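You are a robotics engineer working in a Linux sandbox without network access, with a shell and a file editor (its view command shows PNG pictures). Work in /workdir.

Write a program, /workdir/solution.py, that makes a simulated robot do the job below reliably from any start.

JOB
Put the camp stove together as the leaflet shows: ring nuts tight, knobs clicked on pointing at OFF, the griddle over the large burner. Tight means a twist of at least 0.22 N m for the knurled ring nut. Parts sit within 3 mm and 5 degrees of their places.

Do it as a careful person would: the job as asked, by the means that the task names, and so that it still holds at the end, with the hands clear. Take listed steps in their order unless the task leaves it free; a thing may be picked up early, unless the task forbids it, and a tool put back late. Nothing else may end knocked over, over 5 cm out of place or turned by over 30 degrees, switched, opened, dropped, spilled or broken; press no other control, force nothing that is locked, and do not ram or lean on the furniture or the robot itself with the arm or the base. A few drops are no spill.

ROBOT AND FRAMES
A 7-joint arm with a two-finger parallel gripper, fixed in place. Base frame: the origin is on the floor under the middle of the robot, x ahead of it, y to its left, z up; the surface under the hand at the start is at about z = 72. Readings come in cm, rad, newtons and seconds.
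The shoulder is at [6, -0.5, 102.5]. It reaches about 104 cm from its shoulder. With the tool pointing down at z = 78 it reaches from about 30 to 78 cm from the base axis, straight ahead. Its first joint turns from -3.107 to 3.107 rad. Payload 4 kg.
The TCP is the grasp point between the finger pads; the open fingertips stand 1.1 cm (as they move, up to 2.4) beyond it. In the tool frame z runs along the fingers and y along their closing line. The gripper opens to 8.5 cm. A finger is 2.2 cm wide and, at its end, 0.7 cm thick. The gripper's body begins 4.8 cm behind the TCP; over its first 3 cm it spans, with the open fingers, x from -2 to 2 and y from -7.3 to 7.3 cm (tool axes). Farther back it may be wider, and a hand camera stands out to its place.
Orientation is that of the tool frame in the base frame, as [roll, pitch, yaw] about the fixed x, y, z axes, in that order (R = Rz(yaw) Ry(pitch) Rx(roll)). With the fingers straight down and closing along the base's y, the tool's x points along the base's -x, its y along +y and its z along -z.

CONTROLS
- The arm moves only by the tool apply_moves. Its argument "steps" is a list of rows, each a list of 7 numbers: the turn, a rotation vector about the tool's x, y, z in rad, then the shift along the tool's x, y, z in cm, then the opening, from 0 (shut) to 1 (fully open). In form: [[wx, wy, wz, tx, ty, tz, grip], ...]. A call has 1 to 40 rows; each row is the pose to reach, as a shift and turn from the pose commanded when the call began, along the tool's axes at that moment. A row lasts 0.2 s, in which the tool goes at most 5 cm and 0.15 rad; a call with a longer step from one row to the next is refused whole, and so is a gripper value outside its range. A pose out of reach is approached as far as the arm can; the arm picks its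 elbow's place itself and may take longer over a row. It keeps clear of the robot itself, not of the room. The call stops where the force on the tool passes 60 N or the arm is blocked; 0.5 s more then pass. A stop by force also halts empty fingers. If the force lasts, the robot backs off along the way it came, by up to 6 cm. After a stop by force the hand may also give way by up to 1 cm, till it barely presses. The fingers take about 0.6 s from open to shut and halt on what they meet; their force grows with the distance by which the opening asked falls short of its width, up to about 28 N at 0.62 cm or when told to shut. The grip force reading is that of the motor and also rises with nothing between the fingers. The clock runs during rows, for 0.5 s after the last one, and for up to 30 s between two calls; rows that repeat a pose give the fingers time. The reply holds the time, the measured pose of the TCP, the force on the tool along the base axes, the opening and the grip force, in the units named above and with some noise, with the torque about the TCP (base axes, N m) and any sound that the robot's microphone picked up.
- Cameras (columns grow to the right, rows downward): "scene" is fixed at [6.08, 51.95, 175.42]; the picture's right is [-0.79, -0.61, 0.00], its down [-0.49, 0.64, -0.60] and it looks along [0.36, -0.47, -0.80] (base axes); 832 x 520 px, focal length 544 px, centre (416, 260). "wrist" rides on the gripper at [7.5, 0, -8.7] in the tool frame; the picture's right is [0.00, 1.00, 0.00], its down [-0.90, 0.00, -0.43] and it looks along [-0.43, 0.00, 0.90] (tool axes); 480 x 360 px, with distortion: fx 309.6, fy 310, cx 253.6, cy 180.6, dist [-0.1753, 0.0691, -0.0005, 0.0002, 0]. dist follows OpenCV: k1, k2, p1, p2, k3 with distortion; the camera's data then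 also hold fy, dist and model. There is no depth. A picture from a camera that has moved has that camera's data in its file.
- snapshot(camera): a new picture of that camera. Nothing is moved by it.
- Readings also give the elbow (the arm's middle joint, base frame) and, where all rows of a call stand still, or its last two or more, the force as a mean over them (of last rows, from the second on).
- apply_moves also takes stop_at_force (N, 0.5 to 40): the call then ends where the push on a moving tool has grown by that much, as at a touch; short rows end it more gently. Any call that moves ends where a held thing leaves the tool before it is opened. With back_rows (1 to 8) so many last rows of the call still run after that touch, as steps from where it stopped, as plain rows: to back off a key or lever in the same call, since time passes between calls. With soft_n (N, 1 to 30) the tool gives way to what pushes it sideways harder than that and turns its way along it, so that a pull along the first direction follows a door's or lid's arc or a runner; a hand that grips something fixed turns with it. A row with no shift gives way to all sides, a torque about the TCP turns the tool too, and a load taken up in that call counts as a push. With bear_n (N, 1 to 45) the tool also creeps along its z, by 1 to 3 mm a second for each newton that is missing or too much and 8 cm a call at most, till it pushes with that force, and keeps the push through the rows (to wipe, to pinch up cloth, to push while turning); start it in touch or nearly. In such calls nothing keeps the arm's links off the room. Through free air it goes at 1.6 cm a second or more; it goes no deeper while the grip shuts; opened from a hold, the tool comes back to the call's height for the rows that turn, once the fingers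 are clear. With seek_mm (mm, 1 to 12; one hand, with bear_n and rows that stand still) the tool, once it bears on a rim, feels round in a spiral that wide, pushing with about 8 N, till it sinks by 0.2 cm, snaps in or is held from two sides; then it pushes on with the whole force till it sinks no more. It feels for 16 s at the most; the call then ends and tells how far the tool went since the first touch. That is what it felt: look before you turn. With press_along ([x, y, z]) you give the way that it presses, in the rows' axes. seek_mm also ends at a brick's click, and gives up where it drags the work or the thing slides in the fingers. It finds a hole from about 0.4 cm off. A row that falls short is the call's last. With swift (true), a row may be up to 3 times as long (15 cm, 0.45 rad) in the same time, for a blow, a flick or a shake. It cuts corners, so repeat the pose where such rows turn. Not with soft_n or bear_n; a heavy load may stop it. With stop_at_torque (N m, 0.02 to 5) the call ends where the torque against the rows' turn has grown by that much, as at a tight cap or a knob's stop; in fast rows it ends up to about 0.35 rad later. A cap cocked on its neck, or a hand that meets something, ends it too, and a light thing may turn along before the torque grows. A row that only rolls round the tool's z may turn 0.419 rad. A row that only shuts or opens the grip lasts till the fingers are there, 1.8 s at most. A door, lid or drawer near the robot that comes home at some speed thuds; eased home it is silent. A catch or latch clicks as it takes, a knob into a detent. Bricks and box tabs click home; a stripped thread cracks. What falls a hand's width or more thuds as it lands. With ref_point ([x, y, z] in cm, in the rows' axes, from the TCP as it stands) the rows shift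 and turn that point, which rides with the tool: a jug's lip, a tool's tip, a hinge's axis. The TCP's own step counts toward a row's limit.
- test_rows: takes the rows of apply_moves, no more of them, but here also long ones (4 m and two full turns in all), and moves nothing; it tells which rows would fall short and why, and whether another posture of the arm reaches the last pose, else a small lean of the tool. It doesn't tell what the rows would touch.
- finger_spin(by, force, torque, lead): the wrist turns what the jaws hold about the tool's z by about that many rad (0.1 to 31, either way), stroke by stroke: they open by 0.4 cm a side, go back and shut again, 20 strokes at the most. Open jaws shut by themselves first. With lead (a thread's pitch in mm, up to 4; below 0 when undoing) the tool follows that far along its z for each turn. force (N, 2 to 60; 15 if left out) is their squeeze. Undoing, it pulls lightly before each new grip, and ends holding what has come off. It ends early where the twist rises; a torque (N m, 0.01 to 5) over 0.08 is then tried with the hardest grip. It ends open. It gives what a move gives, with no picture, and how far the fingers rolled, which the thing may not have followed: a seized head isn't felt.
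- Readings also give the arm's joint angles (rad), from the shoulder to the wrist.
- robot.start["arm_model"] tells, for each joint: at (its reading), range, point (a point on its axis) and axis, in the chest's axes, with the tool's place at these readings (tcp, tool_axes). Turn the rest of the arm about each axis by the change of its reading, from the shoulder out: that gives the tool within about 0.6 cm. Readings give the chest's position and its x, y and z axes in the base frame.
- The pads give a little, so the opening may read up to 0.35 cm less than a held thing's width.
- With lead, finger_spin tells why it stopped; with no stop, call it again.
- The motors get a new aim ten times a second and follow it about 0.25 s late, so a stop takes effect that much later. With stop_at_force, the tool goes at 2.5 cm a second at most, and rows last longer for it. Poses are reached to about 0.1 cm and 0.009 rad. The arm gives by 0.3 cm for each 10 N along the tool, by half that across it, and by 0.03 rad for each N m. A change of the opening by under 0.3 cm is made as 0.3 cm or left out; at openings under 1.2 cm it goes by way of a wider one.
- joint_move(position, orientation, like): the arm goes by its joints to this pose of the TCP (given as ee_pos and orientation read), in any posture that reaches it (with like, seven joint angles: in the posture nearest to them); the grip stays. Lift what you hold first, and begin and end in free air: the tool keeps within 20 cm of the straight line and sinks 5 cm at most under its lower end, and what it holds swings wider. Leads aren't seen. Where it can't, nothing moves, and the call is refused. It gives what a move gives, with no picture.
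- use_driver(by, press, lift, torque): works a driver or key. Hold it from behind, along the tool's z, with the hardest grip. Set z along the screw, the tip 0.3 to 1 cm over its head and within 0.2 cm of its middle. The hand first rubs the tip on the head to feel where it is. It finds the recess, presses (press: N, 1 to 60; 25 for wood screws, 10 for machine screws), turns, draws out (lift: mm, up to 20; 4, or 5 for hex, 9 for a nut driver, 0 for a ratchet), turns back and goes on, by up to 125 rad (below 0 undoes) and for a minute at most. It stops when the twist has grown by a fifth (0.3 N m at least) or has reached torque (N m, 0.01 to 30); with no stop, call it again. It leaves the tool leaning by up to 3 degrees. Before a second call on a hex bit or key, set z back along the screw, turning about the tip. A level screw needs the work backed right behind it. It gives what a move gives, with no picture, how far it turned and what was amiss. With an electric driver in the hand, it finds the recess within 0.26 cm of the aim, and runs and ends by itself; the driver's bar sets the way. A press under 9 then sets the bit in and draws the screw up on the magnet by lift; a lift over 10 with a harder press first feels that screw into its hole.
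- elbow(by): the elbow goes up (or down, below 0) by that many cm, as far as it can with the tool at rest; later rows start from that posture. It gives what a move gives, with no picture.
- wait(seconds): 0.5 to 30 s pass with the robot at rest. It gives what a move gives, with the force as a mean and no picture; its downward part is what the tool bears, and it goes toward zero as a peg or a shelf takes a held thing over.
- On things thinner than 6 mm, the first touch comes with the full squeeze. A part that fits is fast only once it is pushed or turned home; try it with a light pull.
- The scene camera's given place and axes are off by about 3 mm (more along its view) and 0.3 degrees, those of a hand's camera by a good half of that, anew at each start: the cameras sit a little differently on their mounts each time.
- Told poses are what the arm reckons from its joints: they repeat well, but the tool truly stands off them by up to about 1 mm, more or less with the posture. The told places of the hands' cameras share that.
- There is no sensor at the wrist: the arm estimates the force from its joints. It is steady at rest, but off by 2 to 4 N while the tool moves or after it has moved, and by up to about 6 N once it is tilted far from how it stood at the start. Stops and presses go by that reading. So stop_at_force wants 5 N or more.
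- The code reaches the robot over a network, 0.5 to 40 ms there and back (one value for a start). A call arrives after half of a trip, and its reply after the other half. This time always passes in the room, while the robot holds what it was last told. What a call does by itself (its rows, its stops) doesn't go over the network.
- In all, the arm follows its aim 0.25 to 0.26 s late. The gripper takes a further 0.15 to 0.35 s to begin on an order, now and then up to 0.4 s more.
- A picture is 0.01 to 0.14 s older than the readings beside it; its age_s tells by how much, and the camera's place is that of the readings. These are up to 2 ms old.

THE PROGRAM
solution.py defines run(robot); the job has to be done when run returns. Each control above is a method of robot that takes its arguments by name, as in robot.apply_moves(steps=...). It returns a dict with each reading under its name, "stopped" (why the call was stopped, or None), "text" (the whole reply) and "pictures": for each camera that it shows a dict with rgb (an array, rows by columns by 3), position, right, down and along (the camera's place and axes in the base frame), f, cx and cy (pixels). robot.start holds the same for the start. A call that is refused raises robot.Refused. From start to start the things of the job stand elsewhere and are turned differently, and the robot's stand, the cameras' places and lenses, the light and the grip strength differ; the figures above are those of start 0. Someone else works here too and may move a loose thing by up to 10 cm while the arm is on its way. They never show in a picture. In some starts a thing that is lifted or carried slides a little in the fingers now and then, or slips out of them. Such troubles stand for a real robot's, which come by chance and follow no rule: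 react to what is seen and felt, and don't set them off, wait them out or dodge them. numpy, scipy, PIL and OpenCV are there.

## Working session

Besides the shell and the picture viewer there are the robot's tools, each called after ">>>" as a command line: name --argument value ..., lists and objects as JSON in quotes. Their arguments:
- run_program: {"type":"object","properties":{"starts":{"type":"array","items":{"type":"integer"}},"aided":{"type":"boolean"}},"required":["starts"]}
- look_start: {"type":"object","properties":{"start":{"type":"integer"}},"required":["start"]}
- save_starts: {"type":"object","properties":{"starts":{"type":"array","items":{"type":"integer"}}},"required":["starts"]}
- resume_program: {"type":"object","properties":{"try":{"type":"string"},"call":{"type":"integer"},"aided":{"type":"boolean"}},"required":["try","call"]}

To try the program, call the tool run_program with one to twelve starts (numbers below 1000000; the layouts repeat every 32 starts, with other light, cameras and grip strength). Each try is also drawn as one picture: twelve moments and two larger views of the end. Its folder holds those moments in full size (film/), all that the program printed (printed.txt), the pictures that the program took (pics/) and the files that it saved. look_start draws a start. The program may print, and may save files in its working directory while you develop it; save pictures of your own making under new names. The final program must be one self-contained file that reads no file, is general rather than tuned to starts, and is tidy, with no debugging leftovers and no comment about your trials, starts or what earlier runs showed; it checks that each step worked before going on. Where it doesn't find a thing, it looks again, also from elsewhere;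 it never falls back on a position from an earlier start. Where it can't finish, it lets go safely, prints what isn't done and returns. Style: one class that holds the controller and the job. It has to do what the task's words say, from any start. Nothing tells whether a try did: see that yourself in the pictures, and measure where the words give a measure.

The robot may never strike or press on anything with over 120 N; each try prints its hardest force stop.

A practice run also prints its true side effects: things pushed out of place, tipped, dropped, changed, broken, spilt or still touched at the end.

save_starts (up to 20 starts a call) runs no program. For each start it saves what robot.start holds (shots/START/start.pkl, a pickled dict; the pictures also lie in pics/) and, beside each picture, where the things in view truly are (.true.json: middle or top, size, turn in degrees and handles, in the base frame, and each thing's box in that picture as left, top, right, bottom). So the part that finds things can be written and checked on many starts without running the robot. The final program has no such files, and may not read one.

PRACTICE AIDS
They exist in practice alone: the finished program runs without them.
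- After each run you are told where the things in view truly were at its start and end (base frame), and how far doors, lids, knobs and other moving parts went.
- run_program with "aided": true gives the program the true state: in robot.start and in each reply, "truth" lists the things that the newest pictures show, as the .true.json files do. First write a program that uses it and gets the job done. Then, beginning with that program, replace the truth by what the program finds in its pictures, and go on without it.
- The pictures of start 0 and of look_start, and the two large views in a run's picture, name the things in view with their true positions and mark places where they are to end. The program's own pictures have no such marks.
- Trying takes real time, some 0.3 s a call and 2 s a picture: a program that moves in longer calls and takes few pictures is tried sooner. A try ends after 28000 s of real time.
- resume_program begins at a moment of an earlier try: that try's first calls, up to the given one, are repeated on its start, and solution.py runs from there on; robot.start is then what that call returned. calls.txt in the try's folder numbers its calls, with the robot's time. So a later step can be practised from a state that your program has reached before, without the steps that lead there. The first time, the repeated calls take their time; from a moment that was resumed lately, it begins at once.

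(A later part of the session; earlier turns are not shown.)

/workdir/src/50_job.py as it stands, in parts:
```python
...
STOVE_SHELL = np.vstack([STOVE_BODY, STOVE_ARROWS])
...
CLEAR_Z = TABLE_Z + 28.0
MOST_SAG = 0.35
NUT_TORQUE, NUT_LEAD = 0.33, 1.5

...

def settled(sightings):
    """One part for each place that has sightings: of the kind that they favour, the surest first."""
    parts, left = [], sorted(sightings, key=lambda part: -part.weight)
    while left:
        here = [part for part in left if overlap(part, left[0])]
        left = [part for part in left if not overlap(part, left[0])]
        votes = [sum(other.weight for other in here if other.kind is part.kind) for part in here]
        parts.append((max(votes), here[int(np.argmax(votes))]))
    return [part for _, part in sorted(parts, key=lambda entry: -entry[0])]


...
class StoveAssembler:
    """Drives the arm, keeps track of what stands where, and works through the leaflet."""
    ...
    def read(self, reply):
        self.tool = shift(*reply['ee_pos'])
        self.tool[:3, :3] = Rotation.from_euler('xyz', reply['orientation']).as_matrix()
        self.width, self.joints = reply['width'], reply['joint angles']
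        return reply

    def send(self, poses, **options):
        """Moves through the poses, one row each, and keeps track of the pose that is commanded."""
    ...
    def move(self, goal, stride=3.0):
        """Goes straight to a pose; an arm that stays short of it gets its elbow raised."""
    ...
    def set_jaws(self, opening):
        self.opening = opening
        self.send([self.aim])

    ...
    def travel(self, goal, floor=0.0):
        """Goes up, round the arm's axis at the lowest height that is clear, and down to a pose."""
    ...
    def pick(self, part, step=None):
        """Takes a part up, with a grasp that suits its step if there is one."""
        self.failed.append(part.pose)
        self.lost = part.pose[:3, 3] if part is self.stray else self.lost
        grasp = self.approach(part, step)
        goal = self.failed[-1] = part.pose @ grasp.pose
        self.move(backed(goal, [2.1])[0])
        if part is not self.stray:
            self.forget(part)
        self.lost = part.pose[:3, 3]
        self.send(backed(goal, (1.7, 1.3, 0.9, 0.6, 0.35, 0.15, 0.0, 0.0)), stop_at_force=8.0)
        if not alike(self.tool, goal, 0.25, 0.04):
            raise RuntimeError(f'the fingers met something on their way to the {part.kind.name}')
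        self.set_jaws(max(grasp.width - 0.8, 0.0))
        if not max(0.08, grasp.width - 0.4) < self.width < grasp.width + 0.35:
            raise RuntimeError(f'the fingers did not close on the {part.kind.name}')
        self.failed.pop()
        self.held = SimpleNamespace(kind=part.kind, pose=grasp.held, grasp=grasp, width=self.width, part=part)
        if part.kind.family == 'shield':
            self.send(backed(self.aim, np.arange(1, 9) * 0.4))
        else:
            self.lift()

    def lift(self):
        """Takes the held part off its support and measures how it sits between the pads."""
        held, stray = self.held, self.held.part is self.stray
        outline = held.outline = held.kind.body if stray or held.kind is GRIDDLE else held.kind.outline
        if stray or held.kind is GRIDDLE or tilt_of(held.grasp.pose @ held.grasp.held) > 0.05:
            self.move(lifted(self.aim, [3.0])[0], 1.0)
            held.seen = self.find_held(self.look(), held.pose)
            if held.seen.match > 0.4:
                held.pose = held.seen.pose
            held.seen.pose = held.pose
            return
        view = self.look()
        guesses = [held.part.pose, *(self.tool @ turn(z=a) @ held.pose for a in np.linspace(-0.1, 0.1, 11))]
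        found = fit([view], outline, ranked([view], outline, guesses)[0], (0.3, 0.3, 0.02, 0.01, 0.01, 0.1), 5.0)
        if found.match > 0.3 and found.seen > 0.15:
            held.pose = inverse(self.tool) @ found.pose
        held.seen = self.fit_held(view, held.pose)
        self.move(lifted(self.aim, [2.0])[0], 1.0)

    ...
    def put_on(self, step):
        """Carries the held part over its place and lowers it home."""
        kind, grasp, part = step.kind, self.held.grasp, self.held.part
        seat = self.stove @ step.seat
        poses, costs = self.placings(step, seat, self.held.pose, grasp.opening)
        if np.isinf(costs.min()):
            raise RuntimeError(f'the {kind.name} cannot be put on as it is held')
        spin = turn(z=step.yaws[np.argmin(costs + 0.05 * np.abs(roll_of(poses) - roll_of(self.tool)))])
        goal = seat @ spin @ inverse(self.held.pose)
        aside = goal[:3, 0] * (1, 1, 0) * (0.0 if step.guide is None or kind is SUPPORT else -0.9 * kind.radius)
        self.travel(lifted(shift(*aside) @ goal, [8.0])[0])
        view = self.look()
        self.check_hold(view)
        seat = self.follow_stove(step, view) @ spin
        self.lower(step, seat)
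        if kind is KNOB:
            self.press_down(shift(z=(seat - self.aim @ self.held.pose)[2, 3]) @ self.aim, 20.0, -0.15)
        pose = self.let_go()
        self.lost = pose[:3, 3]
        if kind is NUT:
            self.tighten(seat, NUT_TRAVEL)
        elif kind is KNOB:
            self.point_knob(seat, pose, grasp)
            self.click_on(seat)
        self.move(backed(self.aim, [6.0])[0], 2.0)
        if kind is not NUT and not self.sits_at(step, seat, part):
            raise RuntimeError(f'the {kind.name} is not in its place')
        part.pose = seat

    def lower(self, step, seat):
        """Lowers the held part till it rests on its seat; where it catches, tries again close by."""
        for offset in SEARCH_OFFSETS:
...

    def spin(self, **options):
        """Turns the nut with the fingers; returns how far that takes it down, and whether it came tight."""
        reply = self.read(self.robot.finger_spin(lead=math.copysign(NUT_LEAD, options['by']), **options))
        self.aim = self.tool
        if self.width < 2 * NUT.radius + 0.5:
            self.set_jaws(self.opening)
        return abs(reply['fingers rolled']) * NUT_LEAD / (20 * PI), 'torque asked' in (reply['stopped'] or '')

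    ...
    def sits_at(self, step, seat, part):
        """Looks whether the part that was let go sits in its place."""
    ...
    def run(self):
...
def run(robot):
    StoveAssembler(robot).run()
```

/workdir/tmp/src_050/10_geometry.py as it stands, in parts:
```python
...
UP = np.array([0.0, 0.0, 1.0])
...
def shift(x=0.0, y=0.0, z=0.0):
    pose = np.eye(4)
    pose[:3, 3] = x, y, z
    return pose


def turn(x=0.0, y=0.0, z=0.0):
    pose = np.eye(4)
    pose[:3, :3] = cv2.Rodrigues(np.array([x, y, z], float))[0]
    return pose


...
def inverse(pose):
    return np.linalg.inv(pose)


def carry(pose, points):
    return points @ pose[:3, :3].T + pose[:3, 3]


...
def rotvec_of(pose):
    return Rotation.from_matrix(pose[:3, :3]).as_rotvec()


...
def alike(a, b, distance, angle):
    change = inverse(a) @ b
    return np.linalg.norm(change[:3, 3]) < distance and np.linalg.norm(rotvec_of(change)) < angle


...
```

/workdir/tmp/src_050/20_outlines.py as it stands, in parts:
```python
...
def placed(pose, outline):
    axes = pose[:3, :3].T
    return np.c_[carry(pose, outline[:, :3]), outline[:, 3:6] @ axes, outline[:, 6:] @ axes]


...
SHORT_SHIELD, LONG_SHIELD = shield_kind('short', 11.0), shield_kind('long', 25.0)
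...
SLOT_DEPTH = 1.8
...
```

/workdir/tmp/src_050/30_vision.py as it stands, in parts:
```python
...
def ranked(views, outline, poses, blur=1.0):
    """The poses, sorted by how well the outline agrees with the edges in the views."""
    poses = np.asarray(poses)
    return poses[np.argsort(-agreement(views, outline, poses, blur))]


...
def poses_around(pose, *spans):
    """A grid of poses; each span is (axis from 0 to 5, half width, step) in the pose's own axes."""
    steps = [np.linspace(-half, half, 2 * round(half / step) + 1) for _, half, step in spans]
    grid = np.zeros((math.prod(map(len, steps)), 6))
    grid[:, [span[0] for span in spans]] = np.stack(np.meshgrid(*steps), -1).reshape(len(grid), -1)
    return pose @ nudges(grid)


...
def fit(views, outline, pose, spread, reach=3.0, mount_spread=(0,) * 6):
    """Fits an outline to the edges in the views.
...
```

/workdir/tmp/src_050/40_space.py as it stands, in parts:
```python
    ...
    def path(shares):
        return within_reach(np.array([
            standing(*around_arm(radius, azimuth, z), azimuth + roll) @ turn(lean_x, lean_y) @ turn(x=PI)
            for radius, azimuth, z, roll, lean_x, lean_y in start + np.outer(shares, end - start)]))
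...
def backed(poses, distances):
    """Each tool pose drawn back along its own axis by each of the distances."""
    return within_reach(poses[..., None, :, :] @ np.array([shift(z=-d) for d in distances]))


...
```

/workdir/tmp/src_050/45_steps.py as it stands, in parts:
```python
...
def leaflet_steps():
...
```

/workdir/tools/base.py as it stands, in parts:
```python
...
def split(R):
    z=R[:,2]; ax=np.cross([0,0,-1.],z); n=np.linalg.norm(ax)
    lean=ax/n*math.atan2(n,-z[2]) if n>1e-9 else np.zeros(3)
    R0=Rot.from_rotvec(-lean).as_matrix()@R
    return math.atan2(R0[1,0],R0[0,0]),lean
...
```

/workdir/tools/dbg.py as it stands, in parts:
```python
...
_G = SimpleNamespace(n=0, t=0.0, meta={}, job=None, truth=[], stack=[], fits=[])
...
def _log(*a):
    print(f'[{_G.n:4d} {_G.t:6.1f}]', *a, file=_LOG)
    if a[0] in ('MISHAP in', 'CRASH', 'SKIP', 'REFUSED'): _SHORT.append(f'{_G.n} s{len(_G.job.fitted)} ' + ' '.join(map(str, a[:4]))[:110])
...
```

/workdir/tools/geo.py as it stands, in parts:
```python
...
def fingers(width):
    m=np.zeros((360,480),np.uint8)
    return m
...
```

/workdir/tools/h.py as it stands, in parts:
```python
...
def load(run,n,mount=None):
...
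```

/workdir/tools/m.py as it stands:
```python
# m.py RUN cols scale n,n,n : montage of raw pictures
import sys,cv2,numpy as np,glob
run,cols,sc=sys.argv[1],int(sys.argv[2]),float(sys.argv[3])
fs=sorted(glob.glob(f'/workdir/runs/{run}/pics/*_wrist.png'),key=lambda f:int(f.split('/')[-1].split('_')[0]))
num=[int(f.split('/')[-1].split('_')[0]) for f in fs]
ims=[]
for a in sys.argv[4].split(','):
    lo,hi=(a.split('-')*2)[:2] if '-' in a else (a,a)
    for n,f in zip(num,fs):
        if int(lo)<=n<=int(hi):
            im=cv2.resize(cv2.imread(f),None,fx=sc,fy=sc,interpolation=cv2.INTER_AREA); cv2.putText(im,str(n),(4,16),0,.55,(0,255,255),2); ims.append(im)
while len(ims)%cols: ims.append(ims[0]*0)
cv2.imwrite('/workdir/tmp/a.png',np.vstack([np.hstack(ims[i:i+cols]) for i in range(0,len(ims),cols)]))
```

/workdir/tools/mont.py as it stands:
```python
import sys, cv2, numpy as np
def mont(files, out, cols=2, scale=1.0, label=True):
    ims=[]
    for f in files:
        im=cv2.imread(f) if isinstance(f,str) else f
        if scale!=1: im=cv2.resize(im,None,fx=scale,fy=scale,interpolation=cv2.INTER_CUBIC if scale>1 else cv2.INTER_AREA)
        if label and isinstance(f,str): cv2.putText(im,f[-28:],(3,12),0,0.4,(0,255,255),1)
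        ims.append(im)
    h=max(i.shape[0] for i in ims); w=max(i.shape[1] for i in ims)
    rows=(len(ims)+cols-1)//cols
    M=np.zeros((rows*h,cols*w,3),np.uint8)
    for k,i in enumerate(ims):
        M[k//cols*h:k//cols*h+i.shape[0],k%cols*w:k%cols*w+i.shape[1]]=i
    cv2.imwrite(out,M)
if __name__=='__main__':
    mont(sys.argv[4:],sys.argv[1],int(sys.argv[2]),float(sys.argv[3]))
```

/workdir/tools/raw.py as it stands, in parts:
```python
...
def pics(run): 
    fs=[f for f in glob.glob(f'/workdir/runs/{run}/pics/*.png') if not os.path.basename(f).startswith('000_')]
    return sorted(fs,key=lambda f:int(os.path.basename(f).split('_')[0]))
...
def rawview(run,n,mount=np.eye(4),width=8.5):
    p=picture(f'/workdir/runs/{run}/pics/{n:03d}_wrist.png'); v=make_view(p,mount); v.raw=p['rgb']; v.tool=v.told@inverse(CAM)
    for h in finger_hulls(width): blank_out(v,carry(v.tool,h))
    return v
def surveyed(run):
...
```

```bash
cd /workdir && ls runs/048_start205 runs/045_start193 runs/043_start181 runs/042_start169 2>&1 | head -40; find runs -name log.txt | sed 's/_start.*//' | sort | uniq -c | tail; cat tools/h.py
```

```text
runs/042_start169:
calls.txt
film
film.png
log.txt
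meta.pkl
pics
printed.txt
solution.py

runs/043_start181:
calls.txt
film
film.png
log.txt
meta.pkl
pics
printed.txt
solution.py

runs/045_start193:
calls.txt
film
film.png
pics
printed.txt
solution.py

runs/048_start205:
calls.txt
film
film.png
pics
printed.txt
solution.py
      2 runs/036
     12 runs/037
      1 runs/038
      3 runs/039
      4 runs/040
      3 runs/041
     12 runs/042
     12 runs/043
      1 runs/044
      3 runs/050
import sys, glob, pickle, json, time
sys.path.insert(0,'/workdir/tools')
exec(''.join(open(f).read() for f in sorted(glob.glob('/workdir/src/[0-8]*.py'))))
from mont import mont
np.set_printoptions(precision=2,suppress=True,linewidth=170)
def rec(run,n): return pickle.load(open(glob.glob(f'{run}/v_{n:03d}_*.pkl')[0],'rb'))
def loadv(run,n,mount=np.eye(4)):
    r=rec(run,n); v=make_view(r['pic'],mount); v.r=r; v.raw=r['pic']['rgb']
    v.tool=shift(*r['p']); v.tool[:3,:3]=r['R']
    if 'dist' in r['pic']:
        for h in finger_hulls(r['width']): blank_out(v,carry(v.tool,h))
    return v
def truth(s): return json.load(open(f'/workdir/shots/{s%32}/pics/000_scene.true.json'))['things']
def show(v,items=(),scale=2,mask=False,texts=()):
    im=cv2.resize(v.raw[...,::-1],None,fx=scale,fy=scale,interpolation=cv2.INTER_CUBIC)
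    if mask:
        m=cv2.resize(v.clear,None,fx=scale,fy=scale)<.5; im[m,0]=200
    for o in items:
        vis=((v.pose[:3,3]-o[:,:3])*o[:,6:]).sum(1)>0
        for u in (project(v,o[vis,:3])+.5)*scale-.5:
            if np.all(np.abs(u)<1e4): cv2.circle(im,(int(u[0]*16),int(u[1]*16)),12,(255,0,255),-1,cv2.LINE_AA,4)
    for p,t in texts:
        u=project(v,p)*scale; cv2.putText(im,t,(int(u[0]),int(u[1])),0,.45,(0,255,255),1)
    return im
import io as _io, functools, os
KINDS={k.name:k for k in ROUND_KINDS+[SHORT_SHIELD,LONG_SHIELD]}
class _U(pickle.Unpickler):
    def persistent_load(self,n): return KINDS[n]
@functools.lru_cache(None)
def metas(run):
    m=pickle.load(open(f'/workdir/runs/{run}/meta.pkl','rb'))
    keys=sorted(k for k in m if isinstance(k,int))
    fs=sorted((f for f in glob.glob(f'/workdir/runs/{run}/pics/*.png') if not os.path.basename(f).startswith('000_')),key=lambda f:int(os.path.basename(f).split('_')[0]))
    for k,f in zip(keys,fs[-len(keys):]): m[k]['file']=f
    return {k:m[k] for k in keys}
class Fake:
    start=dict(ee_pos=[43,0,110],orientation=[PI,0,0],width=8.5,**{'joint angles':[0]*7})
def load(run,n,mount=None):
    m=metas(run)[n]; pic=json.load(open(m['file'][:-3]+'json')); pic['rgb']=cv2.imread(m['file'])[...,::-1]
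    wrist='dist' in pic
    v=make_view(pic,(m['mount'] if mount is None else mount) if wrist else np.eye(4)); v.raw=pic['rgb']; v.tool=m['tool']; v.m=m; v.n=n; v.pic=pic
    if wrist:
        for h in finger_hulls(m['width']): blank_out(v,carry(v.tool,h))
    v.job=StoveAssembler(Fake())
    if m['state']: vars(v.job).update(_U(_io.BytesIO(m['state'])).load())
    return v
def label(im,t):
    im=np.ascontiguousarray(im); cv2.putText(im,t,(4,16),0,.55,(0,255,255),1); return im
```

```bash
cd /workdir && grep -A14 "STEP 15" runs/043_start181/log.txt | cut -c1-220; grep -c STEP runs/043_start181/log.txt; python3 - <<'E'
import glob,re,numpy as np
rows=[]
for f in sorted(glob.glob('runs/0[345]*/log.txt')):
    L=open(f).read().split('\n'); step=None
    for i,l in enumerate(L):
        if 'STEP' in l: step=l.split('STEP')[1].strip()
        if step and 'shield' in step and '  seat' in l and '  shield' in L[i-1]:
            br=re.findall(r'\[([^\[\]]*)\]',L[i-1])
            v=[np.array(b.split(),float) for b in br[1:]]
            # lean array, fit shift, fit rot, offset, rot
            rows.append((f.split('/')[1],step,v[2][0],v[3][0],v[3][1],v[3][2],'True' in l))
print(len(rows))
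a=np.array([r[2:6] for r in rows],float)
import collections
for name in ('15','16','17'):
    m=np.array([r[1].startswith(name) for r in rows])
    print(name,m.sum(),'along mean %.2f sd %.2f max %.2f'%(a[m,1].mean(),a[m,1].std(),np.abs(a[m,1]).max()))
    print('  across',np.sort(a[m,2]))
    print('  lean',np.sort(a[m,0]))
    print('  along',np.sort(a[m,1]))
E
```

```text
[ 351  895.3] STEP 15 short wind shield
[ 357  911.0]   gap 0.77
[ 357  911.0]   gap 0.35
[ 357  911.0] find_rack [0.47 0.57 0.26 0.27]
[ 361  923.1] OUT OF REACH find_shield/measure_shield/look_at [62.64, 15.06, 92.86] [0.66, 0.686, 0.433, 1.356, 0.033, 1.005, -2.37]
[ 361  923.1]   elbow [0.806, 0.74, 0.721, 1.361, -0.204, 1.021, -2.196] [0.66, 0.686, 0.433, 1.356, 0.033, 1.005, -2.37] [-0.01 -0.01 -0.02]
[ 362  923.1]   shield r59 az15 roll-2.28 lean[18. -7.] m0.73 s1.00 [ 0.02  0.04 -0.  ] [ 0.1 -0.   0. ] [ 0.02  0.03 -0.  ] [0. 0. 0.] 
[ 362  923.1]   plan r63 az14 roll-1.90 lean[-0. -0.] room 1.11 cpu 0.1
[ 364  925.0]   confirm m0.66 s1.00 [-0.    0.08  0.  ] [0. 0. 0.] 
[ 364  925.0]   plan r63 az14 roll-1.90 lean[-0.  0.] room 1.03 cpu 0.1
[ 366  927.2]   confirm m0.63 s1.00 [0.   0.06 0.  ] [ 0.  0. -0.] 
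[ 370  933.5]   picked w 0.24 [0.66, 0.63] vs plan [0. 0. 0.] [0. 0. 0.] free [0. 0. 0.] [0. 0. 0.]
[ 372  939.0]   hold    w 0.24 
[ 372  939.0]   follow r51 az28 roll-0.49 lean[0. 0.] m0.59 s0.68 [ 0.05 -0.07 -0.  ] [ 0.   0.  -0.1]
[ 374  940.4]   hold    w 0.24 
18
126
15 42 along mean 0.02 sd 0.05 max 0.17
  across [-0.49 -0.31 -0.27 -0.22 -0.19 -0.18 -0.15 -0.14 -0.13 -0.12 -0.09  0.08
  0.11  0.11  0.12  0.13  0.13  0.13  0.15  0.15  0.17  0.17  0.18  0.18
  0.19  0.19  0.19  0.19  0.21  0.22  0.23  0.34  0.34  0.41  0.41  0.42
  0.45  0.46  0.46  0.47  0.47  0.55]
  lean [-1.7 -1.7 -1.7 -1.7 -1.5 -1.5 -1.5 -1.  -0.7 -0.7 -0.6 -0.5 -0.5 -0.5
 -0.4 -0.3 -0.1 -0.   0.1  0.1  0.2  0.3  1.   1.2  1.2  1.2  1.3  1.4
  1.4  1.4  1.5  1.5  1.5  1.5  1.5  1.5  1.6  1.6  1.6  1.6  1.7  1.7]
  along [-0.07 -0.06 -0.06 -0.05 -0.05 -0.05 -0.05 -0.05 -0.04 -0.02 -0.01  0.
  0.    0.    0.01  0.01  0.01  0.01  0.02  0.02  0.02  0.02  0.02  0.02
  0.03  0.04  0.04  0.04  0.04  0.04  0.05  0.05  0.05  0.06  0.06  0.07
  0.07  0.08  0.08  0.1   0.14  0.17]
16 42 along mean -0.01 sd 0.06 max 0.16
  across [-0.53 -0.52 -0.52 -0.49 -0.42 -0.41 -0.34 -0.29 -0.22 -0.22 -0.21 -0.19
 -0.18 -0.18 -0.18 -0.17 -0.17 -0.17 -0.16 -0.16 -0.14 -0.14 -0.14 -0.13
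 -0.12 -0.11 -0.11 -0.1  -0.1   0.05  0.14  0.16  0.16  0.24  0.26  0.27
  0.29  0.3   0.43  0.46  0.46  0.52]
  lean [-1.8 -1.7 -1.7 -1.7 -1.7 -1.7 -1.7 -1.6 -1.6 -1.6 -1.6 -1.6 -1.5 -1.5
 -1.5 -1.5 -1.5 -1.5 -1.4 -1.4 -1.2 -1.1 -0.9 -0.3 -0.3 -0.2 -0.2 -0.2
 -0.1 -0.1  0.   0.   0.1  0.1  0.3  0.4  0.7  0.8  0.9  1.   1.4  1.5]
  along [-0.16 -0.15 -0.13 -0.08 -0.07 -0.07 -0.07 -0.06 -0.06 -0.05 -0.05 -0.05
 -0.05 -0.04 -0.03 -0.03 -0.03 -0.03 -0.03 -0.02 -0.02 -0.01 -0.01  0.
 -0.    0.   -0.    0.01  0.02  0.02  0.03  0.04  0.05  0.05  0.06  0.06
  0.06  0.07  0.08  0.1   0.11  0.12]
17 42 along mean 0.01 sd 0.06 max 0.12
  across [-0.45 -0.43 -0.38 -0.34 -0.2  -0.19 -0.19 -0.17 -0.16 -0.13 -0.13 -0.12
 -0.11 -0.11 -0.1  -0.09 -0.09 -0.08 -0.08 -0.08 -0.08 -0.07 -0.07 -0.07
 -0.07 -0.06 -0.06 -0.06 -0.04 -0.02  0.01  0.04  0.07  0.08  0.08  0.09
  0.11  0.11  0.13  0.14  0.15  0.16]
  lean [-2.  -1.9 -1.5 -1.4 -1.3 -1.2 -1.1 -1.1 -1.  -1.  -0.8 -0.8 -0.7 -0.7
 -0.7 -0.7 -0.6 -0.6 -0.5 -0.5 -0.5 -0.5 -0.5 -0.5 -0.4 -0.4 -0.4 -0.4
 -0.3 -0.1 -0.1  0.6  0.6  0.6  0.8  0.8  0.8  0.9  1.   1.   1.3  1.5]
  along [-0.1  -0.09 -0.07 -0.06 -0.06 -0.05 -0.05 -0.05 -0.05 -0.04 -0.02 -0.02
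 -0.02 -0.01 -0.01 -0.01  0.   -0.    0.   -0.    0.01  0.01  0.01  0.01
  0.02  0.03  0.03  0.04  0.05  0.07  0.07  0.07  0.07  0.07  0.08  0.08
  0.08  0.08  0.09  0.1   0.12  0.12]
```

```bash
cd /workdir && grep -n -A45 "^def fit(" src/30_vision.py && sed -n 134,165p src/20_outlines.py
```

```text
140:def fit(views, outline, pose, spread, reach=3.0, mount_spread=(0,) * 6):
141-    """Fits an outline to the edges in the views.
142-
143-    spread gives the doubt about the pose along and about its own axes; mount_spread frees the
144-    camera's mount in the same way. Returns the pose, the share of the visible outline that lies
145-    on edges (match), the share of the outline that is visible (seen) and the mount's correction.
146-    """
147-    spread = np.array([*spread, *mount_spread], float)
148-    total, mount = np.zeros(12), np.eye(4)
149-    views = [SimpleNamespace(**vars(view)) for view in views]
150-    for width in (reach, reach, (reach + 1.5) / 2, 1.5, 1.5, 1.5, 1.5):
151-        edges = placed(pose, outline)
152-        found = [(view, match) for view in views for match in [match_edges(view, edges, width)] if match]
153-        if not found:
154-            return SimpleNamespace(pose=pose, match=0.0, seen=0.0, mount=mount)
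155-        rows = np.vstack([np.c_[leverage(match, pose), -leverage(match, view.pose)] for view, match in found])
156-        rows *= spread
157-        gap, trust = (np.concatenate([getattr(match, key) for _, match in found]) for key in ('gap', 'trust'))
158-        step = np.zeros(12)
159-        for _ in range(3):
160-            weight = trust / (1 + ((gap - rows @ step) / (0.35 * width)) ** 2)
161-            step = np.linalg.solve((rows.T * weight) @ rows + np.eye(12), (rows.T * weight) @ gap - total)
162-        total += step
163-        pose, remount = pose @ nudge(step[:6] * spread[:6]), nudge(step[6:] * spread[6:])
164-        mount = mount @ remount
165-        for view in views:
166-            view.pose = view.pose @ remount
167-    return SimpleNamespace(pose=pose, match=float(np.mean(trust / (1 + (gap / 0.9) ** 4))), mount=mount,
168-                           seen=len(gap) / sum(match.facing for _, match in found))
169-
170-
171-def colours_at(view, points):
172-    pixels = project(view, points)
173-    return sample(view.rgb, pixels)[sample(view.clear, pixels) > 0.99] + 1
174-
175-
176-def has_colour(rgb, table, colour):
177-    """Whether colours, judged against the table's, are of the one named; silver may glare white."""
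178-    red, green, blue = np.moveaxis(rgb / table, -1, 0)
179-    ruddy, grey = green < 0.65 * red, (blue > red) & (green >= 0.65 * red) & (green < 1.5 * red)
180-    return {'red': ruddy, 'brass': ~ruddy & (blue < 0.75 * red), 'dark': grey & (green < 0.8),
181-            'silver': grey & (green > 0.66) | (rgb.min(-1) > max(235, 1.1 * table.min()))}[colour]
182-
183-
184-def looks_like(view, kind, pose, table_colour):
185-    """Whether a part at the pose has its kind's colour, and plain table round it."""
ROUND_KINDS = [BOWL, NUT, *CUPS, *RINGS, *TOPS, SUPPORT, KNOB, GRIDDLE]

DECK_Z = TABLE_Z + 5.0
POSTS = (-7.2, 1.5), (7.2, 1.5)
SPINDLES = (-4.0, -7.7), (4.0, -7.7)
STOVE_BODY = block_outline(14.95, 9.95, -4.9, -0.1, 1.0)
STOVE_POSTS = np.vstack([circle(0.6, 2.9, at=at) for at in POSTS])
STOVE_WASHERS = np.vstack([circle(0.7, 0.3, at=at) for at in SPINDLES])
STOVE_ARROWS = np.vstack([polygon([(x, -5.5, 0), (x + 0.35, -4.54, 0), (x - 0.35, -4.54, 0)], 0.2)
                          for x, _ in SPINDLES])

RACK_SLOTS = ((SHORT_SHIELD, shift(-7.35, -2.1, 1.0)), (SHORT_SHIELD, shift(7.35, -2.1, 1.0)),
              (LONG_SHIELD, shift(0.0, 2.1, 1.0)))
SLOT_DEPTH = 1.8
RACK_BLOCK = block_outline(14.1, 3.6, 0.0, 2.2, 1.0)

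LEAFLET_BOARD = shift(z=0.2) @ turn(x=math.radians(60.5))
LEAFLET = placed(LEAFLET_BOARD, rectangle(-20.8, 20.8, 0.0, 30.3, 0.0, 1.0))
```

```bash
cd /workdir && python3 tools/m.py 051_start220 3 1.2 494-496,521-523,548-550
```

```text
(no output)
```

View /workdir/tmp/a.png

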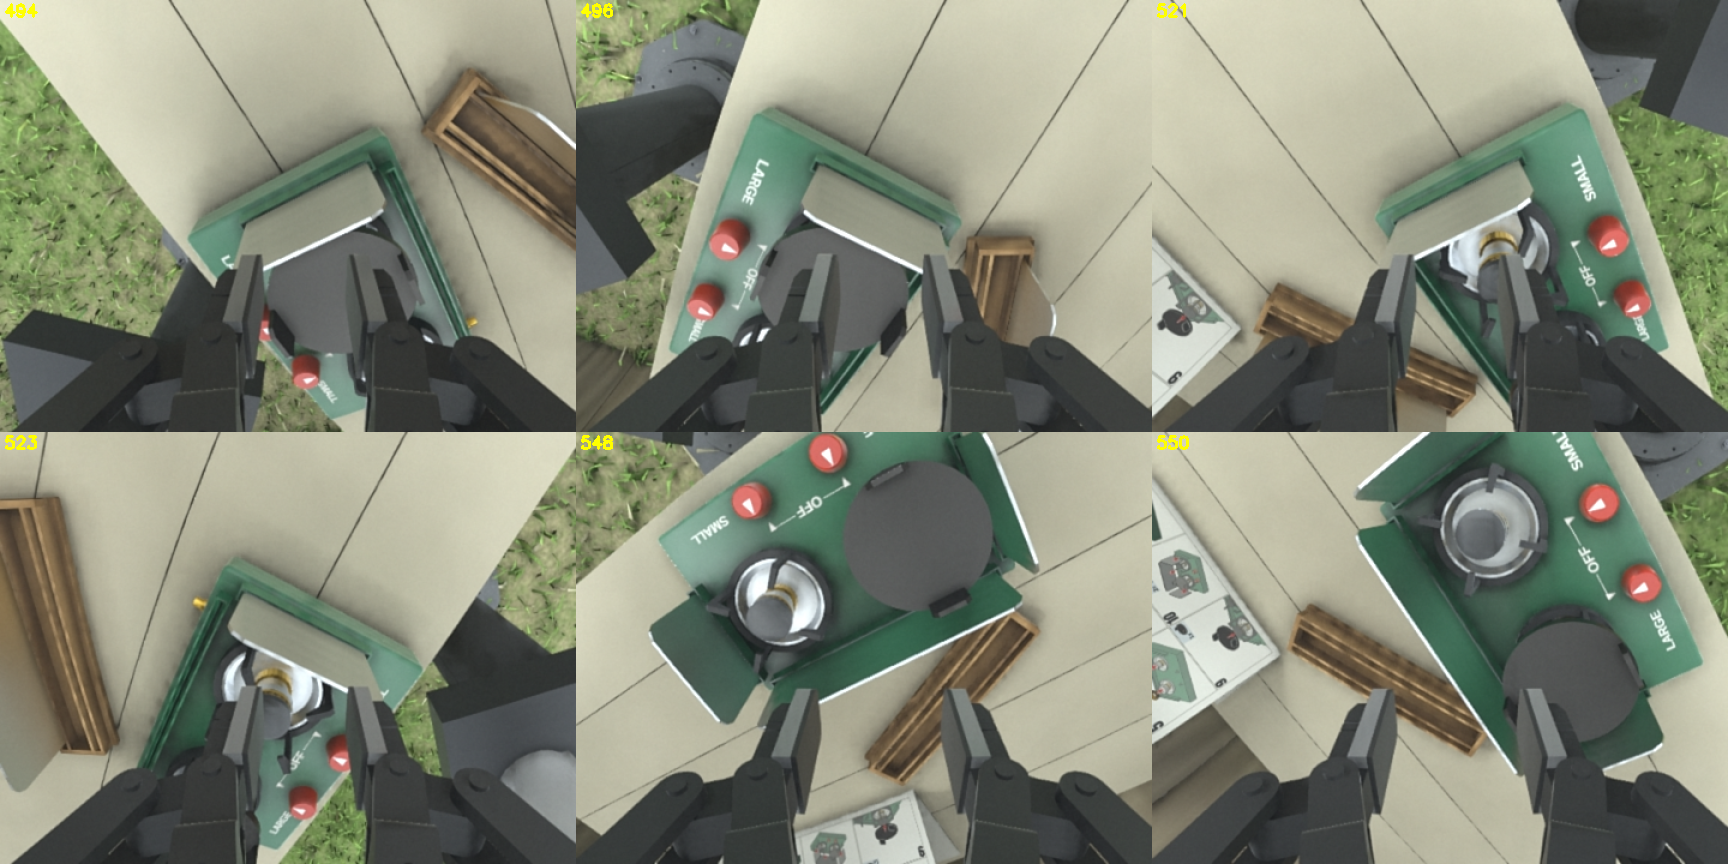

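```bash
cd /workdir && cat > tools/sh1.py <<'E'
exec(open('/workdir/tools/raw.py').read())
from multiprocessing import Pool
def one(run):
    j=surveyed(run); out=[]
    nums=[int(os.path.basename(f).split('_')[0]) for f in pics(run) if 'wrist' in f][-45:]
    for step in leaflet_steps()[-3:]:
        seat=j.stove@step.seat@turn(z=step.yaws[0]); mid=carry(seat,6*UP); use=[]
        for n in nums:
            p=json.load(open(f'/workdir/runs/{run}/pics/{n:03d}_wrist.json'))
            d=mid-np.array(p['position']); a=np.array(p['along'])
            if np.linalg.norm(d-a*(d@a))<0.8: use.append(n)
        views=[rawview(run,n,j.mount,3.0 if step.kind is SHORT_SHIELD else 4.4) for n in use[-2:]]
        st=fit(views,STOVE_SHELL,j.stove,(.1,.1,.02,0,0,.004))
        res=[]
        for stove in (j.stove,st.pose):
            seat=stove@step.seat@turn(z=step.yaws[0]); lip=seat@shift(z=1.8); o=placed(shift(z=-1.8),step.kind.outline)
            g=ranked(views,o,poses_around(lip,(0,.5,.05),(3,.09,.006)))[0]
            f=fit(views,o,g,(.3,.04,.01,.1,0,.003))
            m=inverse(seat)@f.pose@shift(z=-1.8)
            res.append('mid %5.2f %5.2f top %5.2f lean %4.1f m%.2f'%(*carry(m,5*UP)[:2],carry(m,10*UP)[1],math.degrees(rotvec_of(m)[0]),f.match))
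        out.append(f'{run[-3:]} {step.kind.name[:5]} '+' | '.join(res))
    return '\n'.join(out)
if __name__=='__main__':
    with Pool(4) as p:
        for r in p.imap(one,[os.path.basename(d) for d in sorted(glob.glob(f'/workdir/runs/{sys.argv[1]}_start*'))]): print(r)
E
nproc; OMP_NUM_THREADS=1 timeout 560 python3 tools/sh1.py 051
```

```text
2
217 short mid -0.03 -0.00 top -0.01 lean  0.0 m0.58 | mid -0.13 -0.05 top -0.14 lean  1.0 m0.59
217 short mid  0.03  0.02 top  0.05 lean -0.4 m0.78 | mid  0.11  0.10 top  0.26 lean -1.8 m0.80
217 long  mid  0.02  0.09 top  0.24 lean -1.8 m0.72 | mid  0.01  0.09 top  0.24 lean -1.8 m0.72
218 short mid -0.09 -0.02 top -0.04 lean  0.3 m0.86 | mid -0.05 -0.10 top -0.25 lean  1.7 m0.86
218 short mid -0.03 -0.01 top -0.04 lean  0.3 m0.82 | mid -0.00  0.07 top  0.19 lean -1.3 m0.84
218 long  mid  0.01  0.00 top  0.03 lean -0.3 m0.89 | mid  0.02 -0.01 top -0.01 lean -0.0 m0.88
219 short mid -0.13  0.02 top  0.04 lean -0.3 m0.75 | mid -0.08 -0.07 top -0.18 lean  1.3 m0.78
219 short mid  0.01 -0.00 top -0.00 lean  0.0 m0.78 | mid -0.04  0.06 top  0.16 lean -1.1 m0.78
219 long  mid  0.14 -0.23 top -0.56 lean  3.8 m0.69 | mid  0.05 -0.22 top -0.55 lean  3.7 m0.71
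220 short mid -0.06 -0.00 top -0.01 lean  0.1 m0.69 | mid -0.11 -0.09 top -0.24 lean  1.7 m0.73
220 short mid -0.06  0.21 top  0.54 lean -3.8 m0.73 | mid -0.01  0.30 top  0.77 lean -5.4 m0.76
220 long  mid  0.05 -0.03 top -0.03 lean  0.0 m0.73 | mid  0.01 -0.02 top  0.00 lean -0.2 m0.74
221 short mid -0.03 -0.01 top -0.03 lean  0.3 m0.85 | mid -0.19 -0.01 top -0.04 lean  0.3 m0.85
221 short mid -0.03 -0.01 top -0.02 lean  0.1 m0.77 | mid -0.00  0.07 top  0.18 lean -1.3 m0.81
221 long  mid -0.05 -0.09 top -0.18 lean  1.0 m0.57 | mid -0.01 -0.12 top -0.27 lean  1.7 m0.67
222 short mid -0.13  0.15 top  0.39 lean -2.7 m0.65 | mid -0.08  0.07 top  0.18 lean -1.2 m0.69
222 short mid -0.01 -0.01 top -0.02 lean  0.1 m0.71 | mid -0.02  0.08 top  0.20 lean -1.4 m0.72
222 long  mid  0.09 -0.02 top -0.03 lean  0.1 m0.62 | mid  0.05 -0.03 top -0.05 lean  0.3 m0.63
223 short mid -0.05  0.17 top  0.44 lean -3.1 m0.79 | mid -0.05  0.08 top  0.21 lean -1.4 m0.80
223 short mid -0.06 -0.01 top -0.03 lean  0.2 m0.77 | mid -0.03  0.06 top  0.16 lean -1.1 m0.78
223 long  mid  0.01 -0.01 top -0.01 lean -0.1 m0.72 | mid -0.04 -0.02 top -0.02 lean  0.0 m0.73
224 short mid  0.05 -0.13 top -0.35 lean  2.4 m0.74 | mid  0.08 -0.21 top -0.53 lean  3.7 m0.76
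224 short mid  0.04 -0.17 top -0.45 lean  3.2 m0.78 | mid  0.03 -0.14 top -0.35 lean  2.4 m0.77
224 long  mid -0.03 -0.13 top -0.31 lean  2.1 m0.72 | mid  0.01 -0.14 top -0.33 lean  2.2 m0.71
225 short mid -0.10 -0.02 top -0.05 lean  0.3 m0.86 | mid -0.04 -0.09 top -0.23 lean  1.6 m0.89
225 short mid -0.05 -0.14 top -0.36 lean  2.5 m0.78 | mid  0.05 -0.04 top -0.11 lean  0.8 m0.81
225 long  mid  0.03  0.03 top  0.09 lean -0.7 m0.84 | mid -0.12 -0.01 top -0.03 lean  0.2 m0.81
226 short mid  0.02  0.01 top  0.02 lean -0.1 m0.77 | mid -0.01 -0.07 top -0.18 lean  1.3 m0.80
226 short mid  0.04 -0.00 top -0.01 lean  0.1 m0.77 | mid  0.06  0.08 top  0.21 lean -1.5 m0.78
226 long  mid  0.07  0.00 top  0.02 lean -0.3 m0.76 | mid -0.03 -0.00 top  0.01 lean -0.2 m0.75
227 short mid -0.05 -0.11 top -0.30 lean  2.1 m0.85 | mid -0.11 -0.19 top -0.50 lean  3.5 m0.87
227 short mid -0.01  0.09 top  0.23 lean -1.6 m0.82 | mid -0.02  0.17 top  0.43 lean -3.0 m0.82
227 long  mid  0.03 -0.03 top -0.04 lean  0.1 m0.84 | mid -0.04 -0.01 top  0.01 lean -0.2 m0.83
228 short mid -0.09  0.02 top  0.05 lean -0.3 m0.80 | mid -0.11 -0.08 top -0.22 lean  1.5 m0.83
228 short mid -0.06 -0.00 top -0.01 lean  0.0 m0.78 | mid  0.05  0.05 top  0.12 lean -0.9 m0.79
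228 long  mid  0.24 -0.20 top -0.51 lean  3.6 m0.73 | mid  0.07 -0.19 top -0.50 lean  3.5 m0.69
```

```bash
cd /workdir && cp -r src tmp/src_051 && python3 - <<'E'
p='src/50_job.py'; s=open(p).read()
def rep(a,b):
    global s
    assert s.count(a)==1,(s.count(a),a); s=s.replace(a,b)
rep('''def settled(sightings):''','''def offset_in_channel(shield, seat):
    """How far a shield's middle stands off, along and across its channel; it may lean on the channel's lip."""
    lip = shift(z=SLOT_DEPTH)
    outline = placed(inverse(lip), shield.kind.outline)
    guess = ranked(shield.views, outline, poses_around(seat @ lip, (0, 0.5, 0.05), (3, 0.09, 0.006)))[0]
    found = fit(shield.views, outline, guess, (0.3, 0.04, 0.01, 0.1, 0, 0.003))
    return carry(inverse(seat) @ found.pose, (5 - SLOT_DEPTH) * UP)[:2]


def settled(sightings):''')
rep('''        self.send(backed(goal, (1.7, 1.3, 0.9, 0.6, 0.35, 0.15, 0.0, 0.0)), stop_at_force=8.0)
        if not alike(self.tool, goal, 0.25, 0.04):
            raise RuntimeError(f'the fingers met something on their way to the {part.kind.name}')
        self.set_jaws(max(grasp.width - 0.8, 0.0))
        if not max(0.08, grasp.width - 0.4) < self.width < grasp.width + 0.35:
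            raise RuntimeError(f'the fingers did not close on the {part.kind.name}')
        self.failed.pop()
''','''        self.close_on(part, grasp, goal)
        self.failed.pop()
''')
rep('''    def lift(self):''','''    def close_on(self, part, grasp, goal):
        """Goes the last of the way to a tool pose round a part, and shuts the fingers."""
        self.send(backed(goal, (1.7, 1.3, 0.9, 0.6, 0.35, 0.15, 0.0, 0.0)), stop_at_force=8.0)
        if not alike(self.tool, goal, 0.25, 0.04):
            raise RuntimeError(f'the fingers met something on their way to the {part.kind.name}')
        self.set_jaws(max(grasp.width - 0.8, 0.0))
        if not max(0.08, grasp.width - 0.4) < self.width < grasp.width + 0.35:
            raise RuntimeError(f'the fingers did not close on the {part.kind.name}')

    def lift(self):''')
rep('''            raise RuntimeError(f'the {kind.name} is not in its place')
        part.pose = seat
''','''            raise RuntimeError(f'the {kind.name} is not in its place')
        if kind.family == 'shield':
            self.true_up(step, seat, part, grasp)
        part.pose = seat
''')
rep('''    def spin(self, **options):''','''    def true_up(self, step, seat, shield, grasp):
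        """Pinches a shield that leans or stands off in its channel into line, without lifting it."""
        for _ in range(3):
            along, across = offset_in_channel(shield, seat)
            if math.hypot(along, across) < MOST_OFFSET:
                return
            goal = seat @ shift(y=-0.3 * across) @ inverse(grasp.held)
            self.travel(backed(goal, [6.0])[0])
            self.move(backed(goal, [2.1])[0])
            self.close_on(shield, grasp, goal)
            self.move(shift(*seat[:3, 0] * -along) @ self.aim)
            self.set_jaws(grasp.opening)
            self.move(backed(self.aim, [6.0])[0], 2.0)
            if not self.sits_at(step, seat, shield):
                raise RuntimeError(f'the {shield.kind.name} is not in its place')

    def spin(self, **options):''')
rep('''MOST_SAG = 0.35
''','''MOST_SAG, MOST_OFFSET = 0.35, 0.17
''')
open(p,'w').write(s)
E
cat > tools/x_true.py <<'E'
_true_up = StoveAssembler.true_up
_off = offset_in_channel
def offset_in_channel(shield, seat):
    r = _off(shield, seat); t = [t for t in _G.truth if 'shield' in t['name']]
    t = min(t, key=lambda t: np.hypot(*(np.array(t['centre'][:2]) - seat[:2, 3]))) if t else None
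    _log('OFFSET', r, t and ((inverse(seat) @ np.r_[t['centre'], 1])[:3], t['tilt'])); return r
def _tu(self, step, seat, shield, grasp):
    _true_up(self, step, seat, shield, grasp)
    for k in range(4):
        side = (-1) ** k
        goal = seat @ inverse(grasp.held)
        self.travel(backed(goal, [6.0])[0]); self.move(backed(goal, [2.1])[0]); self.close_on(shield, grasp, goal)
        self.move(seat @ shift(0.15 * side * (k > 1), 0, 0.9) @ turn(x=0.068 * side) @ shift(z=-0.9) @ inverse(grasp.held))
        self.set_jaws(grasp.opening); self.move(backed(self.aim, [6.0])[0], 2.0)
        _log('TIPPED', side, self.sits_at(step, seat, shield))
        _true_up(self, step, seat, shield, grasp)
StoveAssembler.true_up = _tu
E
X=tools/x_true.py python3 tools/build.py resume 043_start181 15; grep -n "^def poses_around" -A12 src/*.py | head -20
```

```text
resume at call 351
src/30_vision.py:99:def poses_around(pose, *spans):
src/30_vision.py-100-    """A grid of poses; each span is (axis from 0 to 5, half width, step) in the pose's own axes."""
src/30_vision.py-101-    steps = [np.linspace(-half, half, 2 * round(half / step) + 1) for _, half, step in spans]
src/30_vision.py-102-    grid = np.zeros((math.prod(map(len, steps)), 6))
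src/30_vision.py-103-    grid[:, [span[0] for span in spans]] = np.stack(np.meshgrid(*steps), -1).reshape(len(grid), -1)
src/30_vision.py-104-    return pose @ nudges(grid)
src/30_vision.py-105-
src/30_vision.py-106-
src/30_vision.py-107-def match_edges(view, outline, reach):
src/30_vision.py-108-    """For the visible points of a placed outline: how far off the picture's edge is, in pixels."""
src/30_vision.py-109-    points = outline[:, :3]
src/30_vision.py-110-    pixels, normal = image_edges(view, points, outline[:, 3:6])
src/30_vision.py-111-    facing = ((view.pose[:3, 3] - points) * outline[:, 6:]).sum(1) > 0
```

>>> resume_program --try "043_start181" --call 351 --aided true

```text
start 181: the program ran to its end; ended at 1574 s after 358 calls; force stops 0; side effects: none; picture: runs/052_start181/film.png
truly, at the start (base frame, cm): camp stove body middle [49.6, 10.0, 75.9], turned -90.0 degrees; drip bowl middle [65.2, -14.3, 72.7], turned -93.0 degrees; large burner cup middle [48.9, -11.1, 73.2], turned -33.0 degrees; large flame ring middle [37.2, -35.9, 72.7], turned -56.0 degrees; large burner top middle [47.0, 50.0, 72.6], turned -98.0 degrees; pan support middle [76.0, 29.3, 75.3], turned 102.0 degrees; drip bowl middle [56.5, -27.8, 72.7], turned -91.0 degrees; small burner cup middle [52.1, -41.5, 73.2], turned -99.0 degrees; small flame ring middle [47.0, -18.7, 72.7], turned -99.0 degrees; small burner top middle [42.5, -25.4, 72.6], turned -5.0 degrees; pan support middle [72.4, 48.7, 75.3], turned 64.0 degrees; short wind shield middle [67.4, 14.9, 78.0], turned -96.0 degrees; short wind shield middle [65.9, 0.2, 78.0], turned -96.0 degrees; long wind shield middle [70.8, 7.1, 78.0], turned -96.0 degrees; pitta griddle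 middle [53.8, 33.9, 73.8], turned -178.0 degrees; knurled ring nut middle [35.2, -7.9, 72.5], turned 4.0 degrees
truly, at the end (base frame, cm): camp stove body middle [49.6, 10.0, 75.9], turned -90.0 degrees; drip bowl middle [50.7, 17.2, 77.7], turned -64.0 degrees; pan support middle [50.6, 17.2, 80.3], turned 90.0 degrees; drip bowl middle [50.6, 2.9, 77.7], turned -59.0 degrees; small burner cup middle [50.6, 2.8, 79.8], turned -54.0 degrees; small flame ring middle [50.5, 2.9, 81.2], turned -76.0 degrees; small burner top middle [50.6, 2.9, 82.0], turned 37.0 degrees; pan support middle [50.6, 2.9, 80.3], turned 90.0 degrees; short wind shield middle [51.0, 24.0, 82.0], turned 0.0 degrees; short wind shield middle [51.0, -4.1, 82.0], turned 0.0 degrees; long wind shield middle [57.7, 10.1, 82.0], turned -90.0 degrees; pitta griddle middle [50.4, 17.3, 84.7], turned -90.0 degrees; knurled ring nut middle [50.6, 2.8, 77.8], turned 65.0 degrees; control knob middle [41.4, 14.0, 78.4], turned -90.0 degrees; control knob middle [41.4, 6.0, 78.4], turned -90.0 degrees; slotted shield stand middle [68.6, 7.3, 73.4], turned -96.0 degrees
fitted 18, 0 notes
```

```bash
cd /workdir && grep -E "STEP|OFFSET|TIPPED|MISHAP|STOP" runs/052_start181/log.txt | cut -c1-140
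```

```text
[ 351    0.0] STEP 15 short wind shield
[ 384  955.8] OFFSET [ 0.   -0.01] (array([0.15, 0.04, 5.  ]), 0)
[ 395  974.1] TIPPED 1 True
[ 395  974.1] OFFSET [ 0.05 -0.2 ] (array([ 0.15, -0.16,  5.  ]), 3)
[ 406  992.0] OFFSET [ 0.02 -0.19] (array([ 0.15, -0.16,  5.  ]), 3)
[ 417 1009.8] OFFSET [ 0.02 -0.21] (array([ 0.15, -0.16,  5.  ]), 3)
[ 439 1045.5] TIPPED -1 True
[ 439 1045.5] OFFSET [0.1  0.19] (array([0.25, 0.34, 5.  ]), 3)
[ 450 1063.1] OFFSET [ 0.01 -0.01] (array([0.15, 0.04, 5.  ]), 0)
[ 461 1081.1] TIPPED 1 True
[ 461 1081.1] OFFSET [ 0.12 -0.2 ] (array([ 0.25, -0.16,  5.  ]), 3)
[ 472 1098.7] OFFSET [ 0.02 -0.01] (array([0.15, 0.04, 5.  ]), 0)
[ 483 1116.9] TIPPED -1 True
[ 483 1116.9] OFFSET [0.02 0.19] (array([0.15, 0.34, 5.  ]), 3)
[ 494 1134.5] OFFSET [ 0.01 -0.  ] (array([0.15, 0.04, 5.  ]), 0)
[ 494 1134.5] STEP 16 short wind shield
[ 520 1179.6] OFFSET [-0.09  0.01] (array([0.09, 0.04, 5.  ]), 0)
[ 531 1197.5] TIPPED 1 True
[ 531 1197.5] OFFSET [-0.06 -0.18] (array([ 0.09, -0.16,  5.  ]), 3)
[ 542 1215.1] OFFSET [0.   0.02] (array([0.19, 0.04, 5.  ]), 0)
[ 553 1233.2] TIPPED -1 True
[ 553 1233.2] OFFSET [0.01 0.  ] (array([0.19, 0.04, 5.  ]), 0)
[ 564 1251.1] TIPPED 1 True
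[ 564 1251.1] OFFSET [0.05 0.02] (array([0.19, 0.04, 5.  ]), 0)
[ 575 1268.9] TIPPED -1 True
[ 575 1268.9] OFFSET [-0.08  0.22] (array([0.09, 0.34, 5.  ]), 3)
[ 586 1286.6] OFFSET [-0.04 -0.1 ] (array([ 0.09, -0.06,  5.  ]), 2)
[ 586 1286.6] STEP 17 long wind shield
[ 614 1348.2] OFFSET [-0.04 -0.01] (array([-0.12,  0.12,  5.  ]), 0)
[ 626 1376.8] TIPPED 1 True
[ 626 1376.8] OFFSET [ 0.04 -0.22] (array([-0.13, -0.08,  5.  ]), 3)
[ 637 1403.7] OFFSET [-0.01 -0.01] (array([-0.12,  0.12,  5.  ]), 0)
[ 649 1432.0] TIPPED -1 True
[ 649 1432.0] OFFSET [0.01 0.2 ] (array([-0.02,  0.42,  5.  ]), 3)
[ 661 1459.8] OFFSET [ 0.04 -0.03] (array([-0.02,  0.12,  5.  ]), 0)
[ 674 1490.7] TIPPED 1 True
[ 674 1490.7] OFFSET [ 0.17 -0.22] (array([-0.03, -0.08,  5.  ]), 3)
[ 685 1517.4] OFFSET [-0.04 -0.03] (array([-0.12,  0.12,  5.  ]), 0)
[ 697 1546.3] TIPPED -1 True
[ 697 1546.3] OFFSET [-0.05  0.2 ] (array([-0.12,  0.42,  5.  ]), 3)
[ 708 1572.7] OFFSET [-0.02 -0.13] (array([-0.13,  0.02,  5.  ]), 2)
```

```bash
cd /workdir && sed -i 's/shift(y=-0.3 \* across)/shift(y=-0.6 * across)/' src/50_job.py && X=tools/x_true.py python3 tools/build.py resume 043_start181 15
```

```text
resume at call 351
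```

>>> resume_program --try "043_start181" --call 351 --aided true

```text
start 181: the program ran to its end; ended at 1597 s after 370 calls; force stops 0; side effects: none; picture: runs/053_start181/film.png
truly, at the start (base frame, cm): camp stove body middle [49.6, 10.0, 75.9], turned -90.0 degrees; drip bowl middle [65.2, -14.3, 72.7], turned -93.0 degrees; large burner cup middle [48.9, -11.1, 73.2], turned -33.0 degrees; large flame ring middle [37.2, -35.9, 72.7], turned -56.0 degrees; large burner top middle [47.0, 50.0, 72.6], turned -98.0 degrees; pan support middle [76.0, 29.3, 75.3], turned 102.0 degrees; drip bowl middle [56.5, -27.8, 72.7], turned -91.0 degrees; small burner cup middle [52.1, -41.5, 73.2], turned -99.0 degrees; small flame ring middle [47.0, -18.7, 72.7], turned -99.0 degrees; small burner top middle [42.5, -25.4, 72.6], turned -5.0 degrees; pan support middle [72.4, 48.7, 75.3], turned 64.0 degrees; short wind shield middle [67.4, 14.9, 78.0], turned -96.0 degrees; short wind shield middle [65.9, 0.2, 78.0], turned -96.0 degrees; long wind shield middle [70.8, 7.1, 78.0], turned -96.0 degrees; pitta griddle middle [53.8, 33.9, 73.8], turned -178.0 degrees; knurled ring nut middle [35.2, -7.9, 72.5], turned 4.0 degrees
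truly, at the end (base frame, cm): camp stove body middle [49.6, 10.0, 75.9], turned -90.0 degrees; drip bowl middle [50.7, 17.2, 77.7], turned -64.0 degrees; pan support middle [50.6, 17.2, 80.3], turned 90.0 degrees; drip bowl middle [50.6, 2.9, 77.7], turned -59.0 degrees; small burner cup middle [50.6, 2.8, 79.8], turned -54.0 degrees; small flame ring middle [50.5, 2.9, 81.2], turned -76.0 degrees; small burner top middle [50.6, 2.9, 82.0], turned 37.0 degrees; pan support middle [50.6, 2.9, 80.3], turned 90.0 degrees; short wind shield middle [51.0, 24.0, 82.0], turned 0.0 degrees; short wind shield middle [51.1, -4.2, 82.0], turned 0.0 degrees; long wind shield middle [57.7, 10.1, 82.0], turned -90.0 degrees; pitta griddle middle [50.4, 17.3, 84.7], turned -90.0 degrees; knurled ring nut middle [50.6, 2.8, 77.8], turned 65.0 degrees; control knob middle [41.4, 14.0, 78.4], turned -90.0 degrees; control knob middle [41.4, 6.0, 78.4], turned -90.0 degrees; slotted shield stand middle [68.6, 7.3, 73.4], turned -96.0 degrees
fitted 18, 0 notes
```

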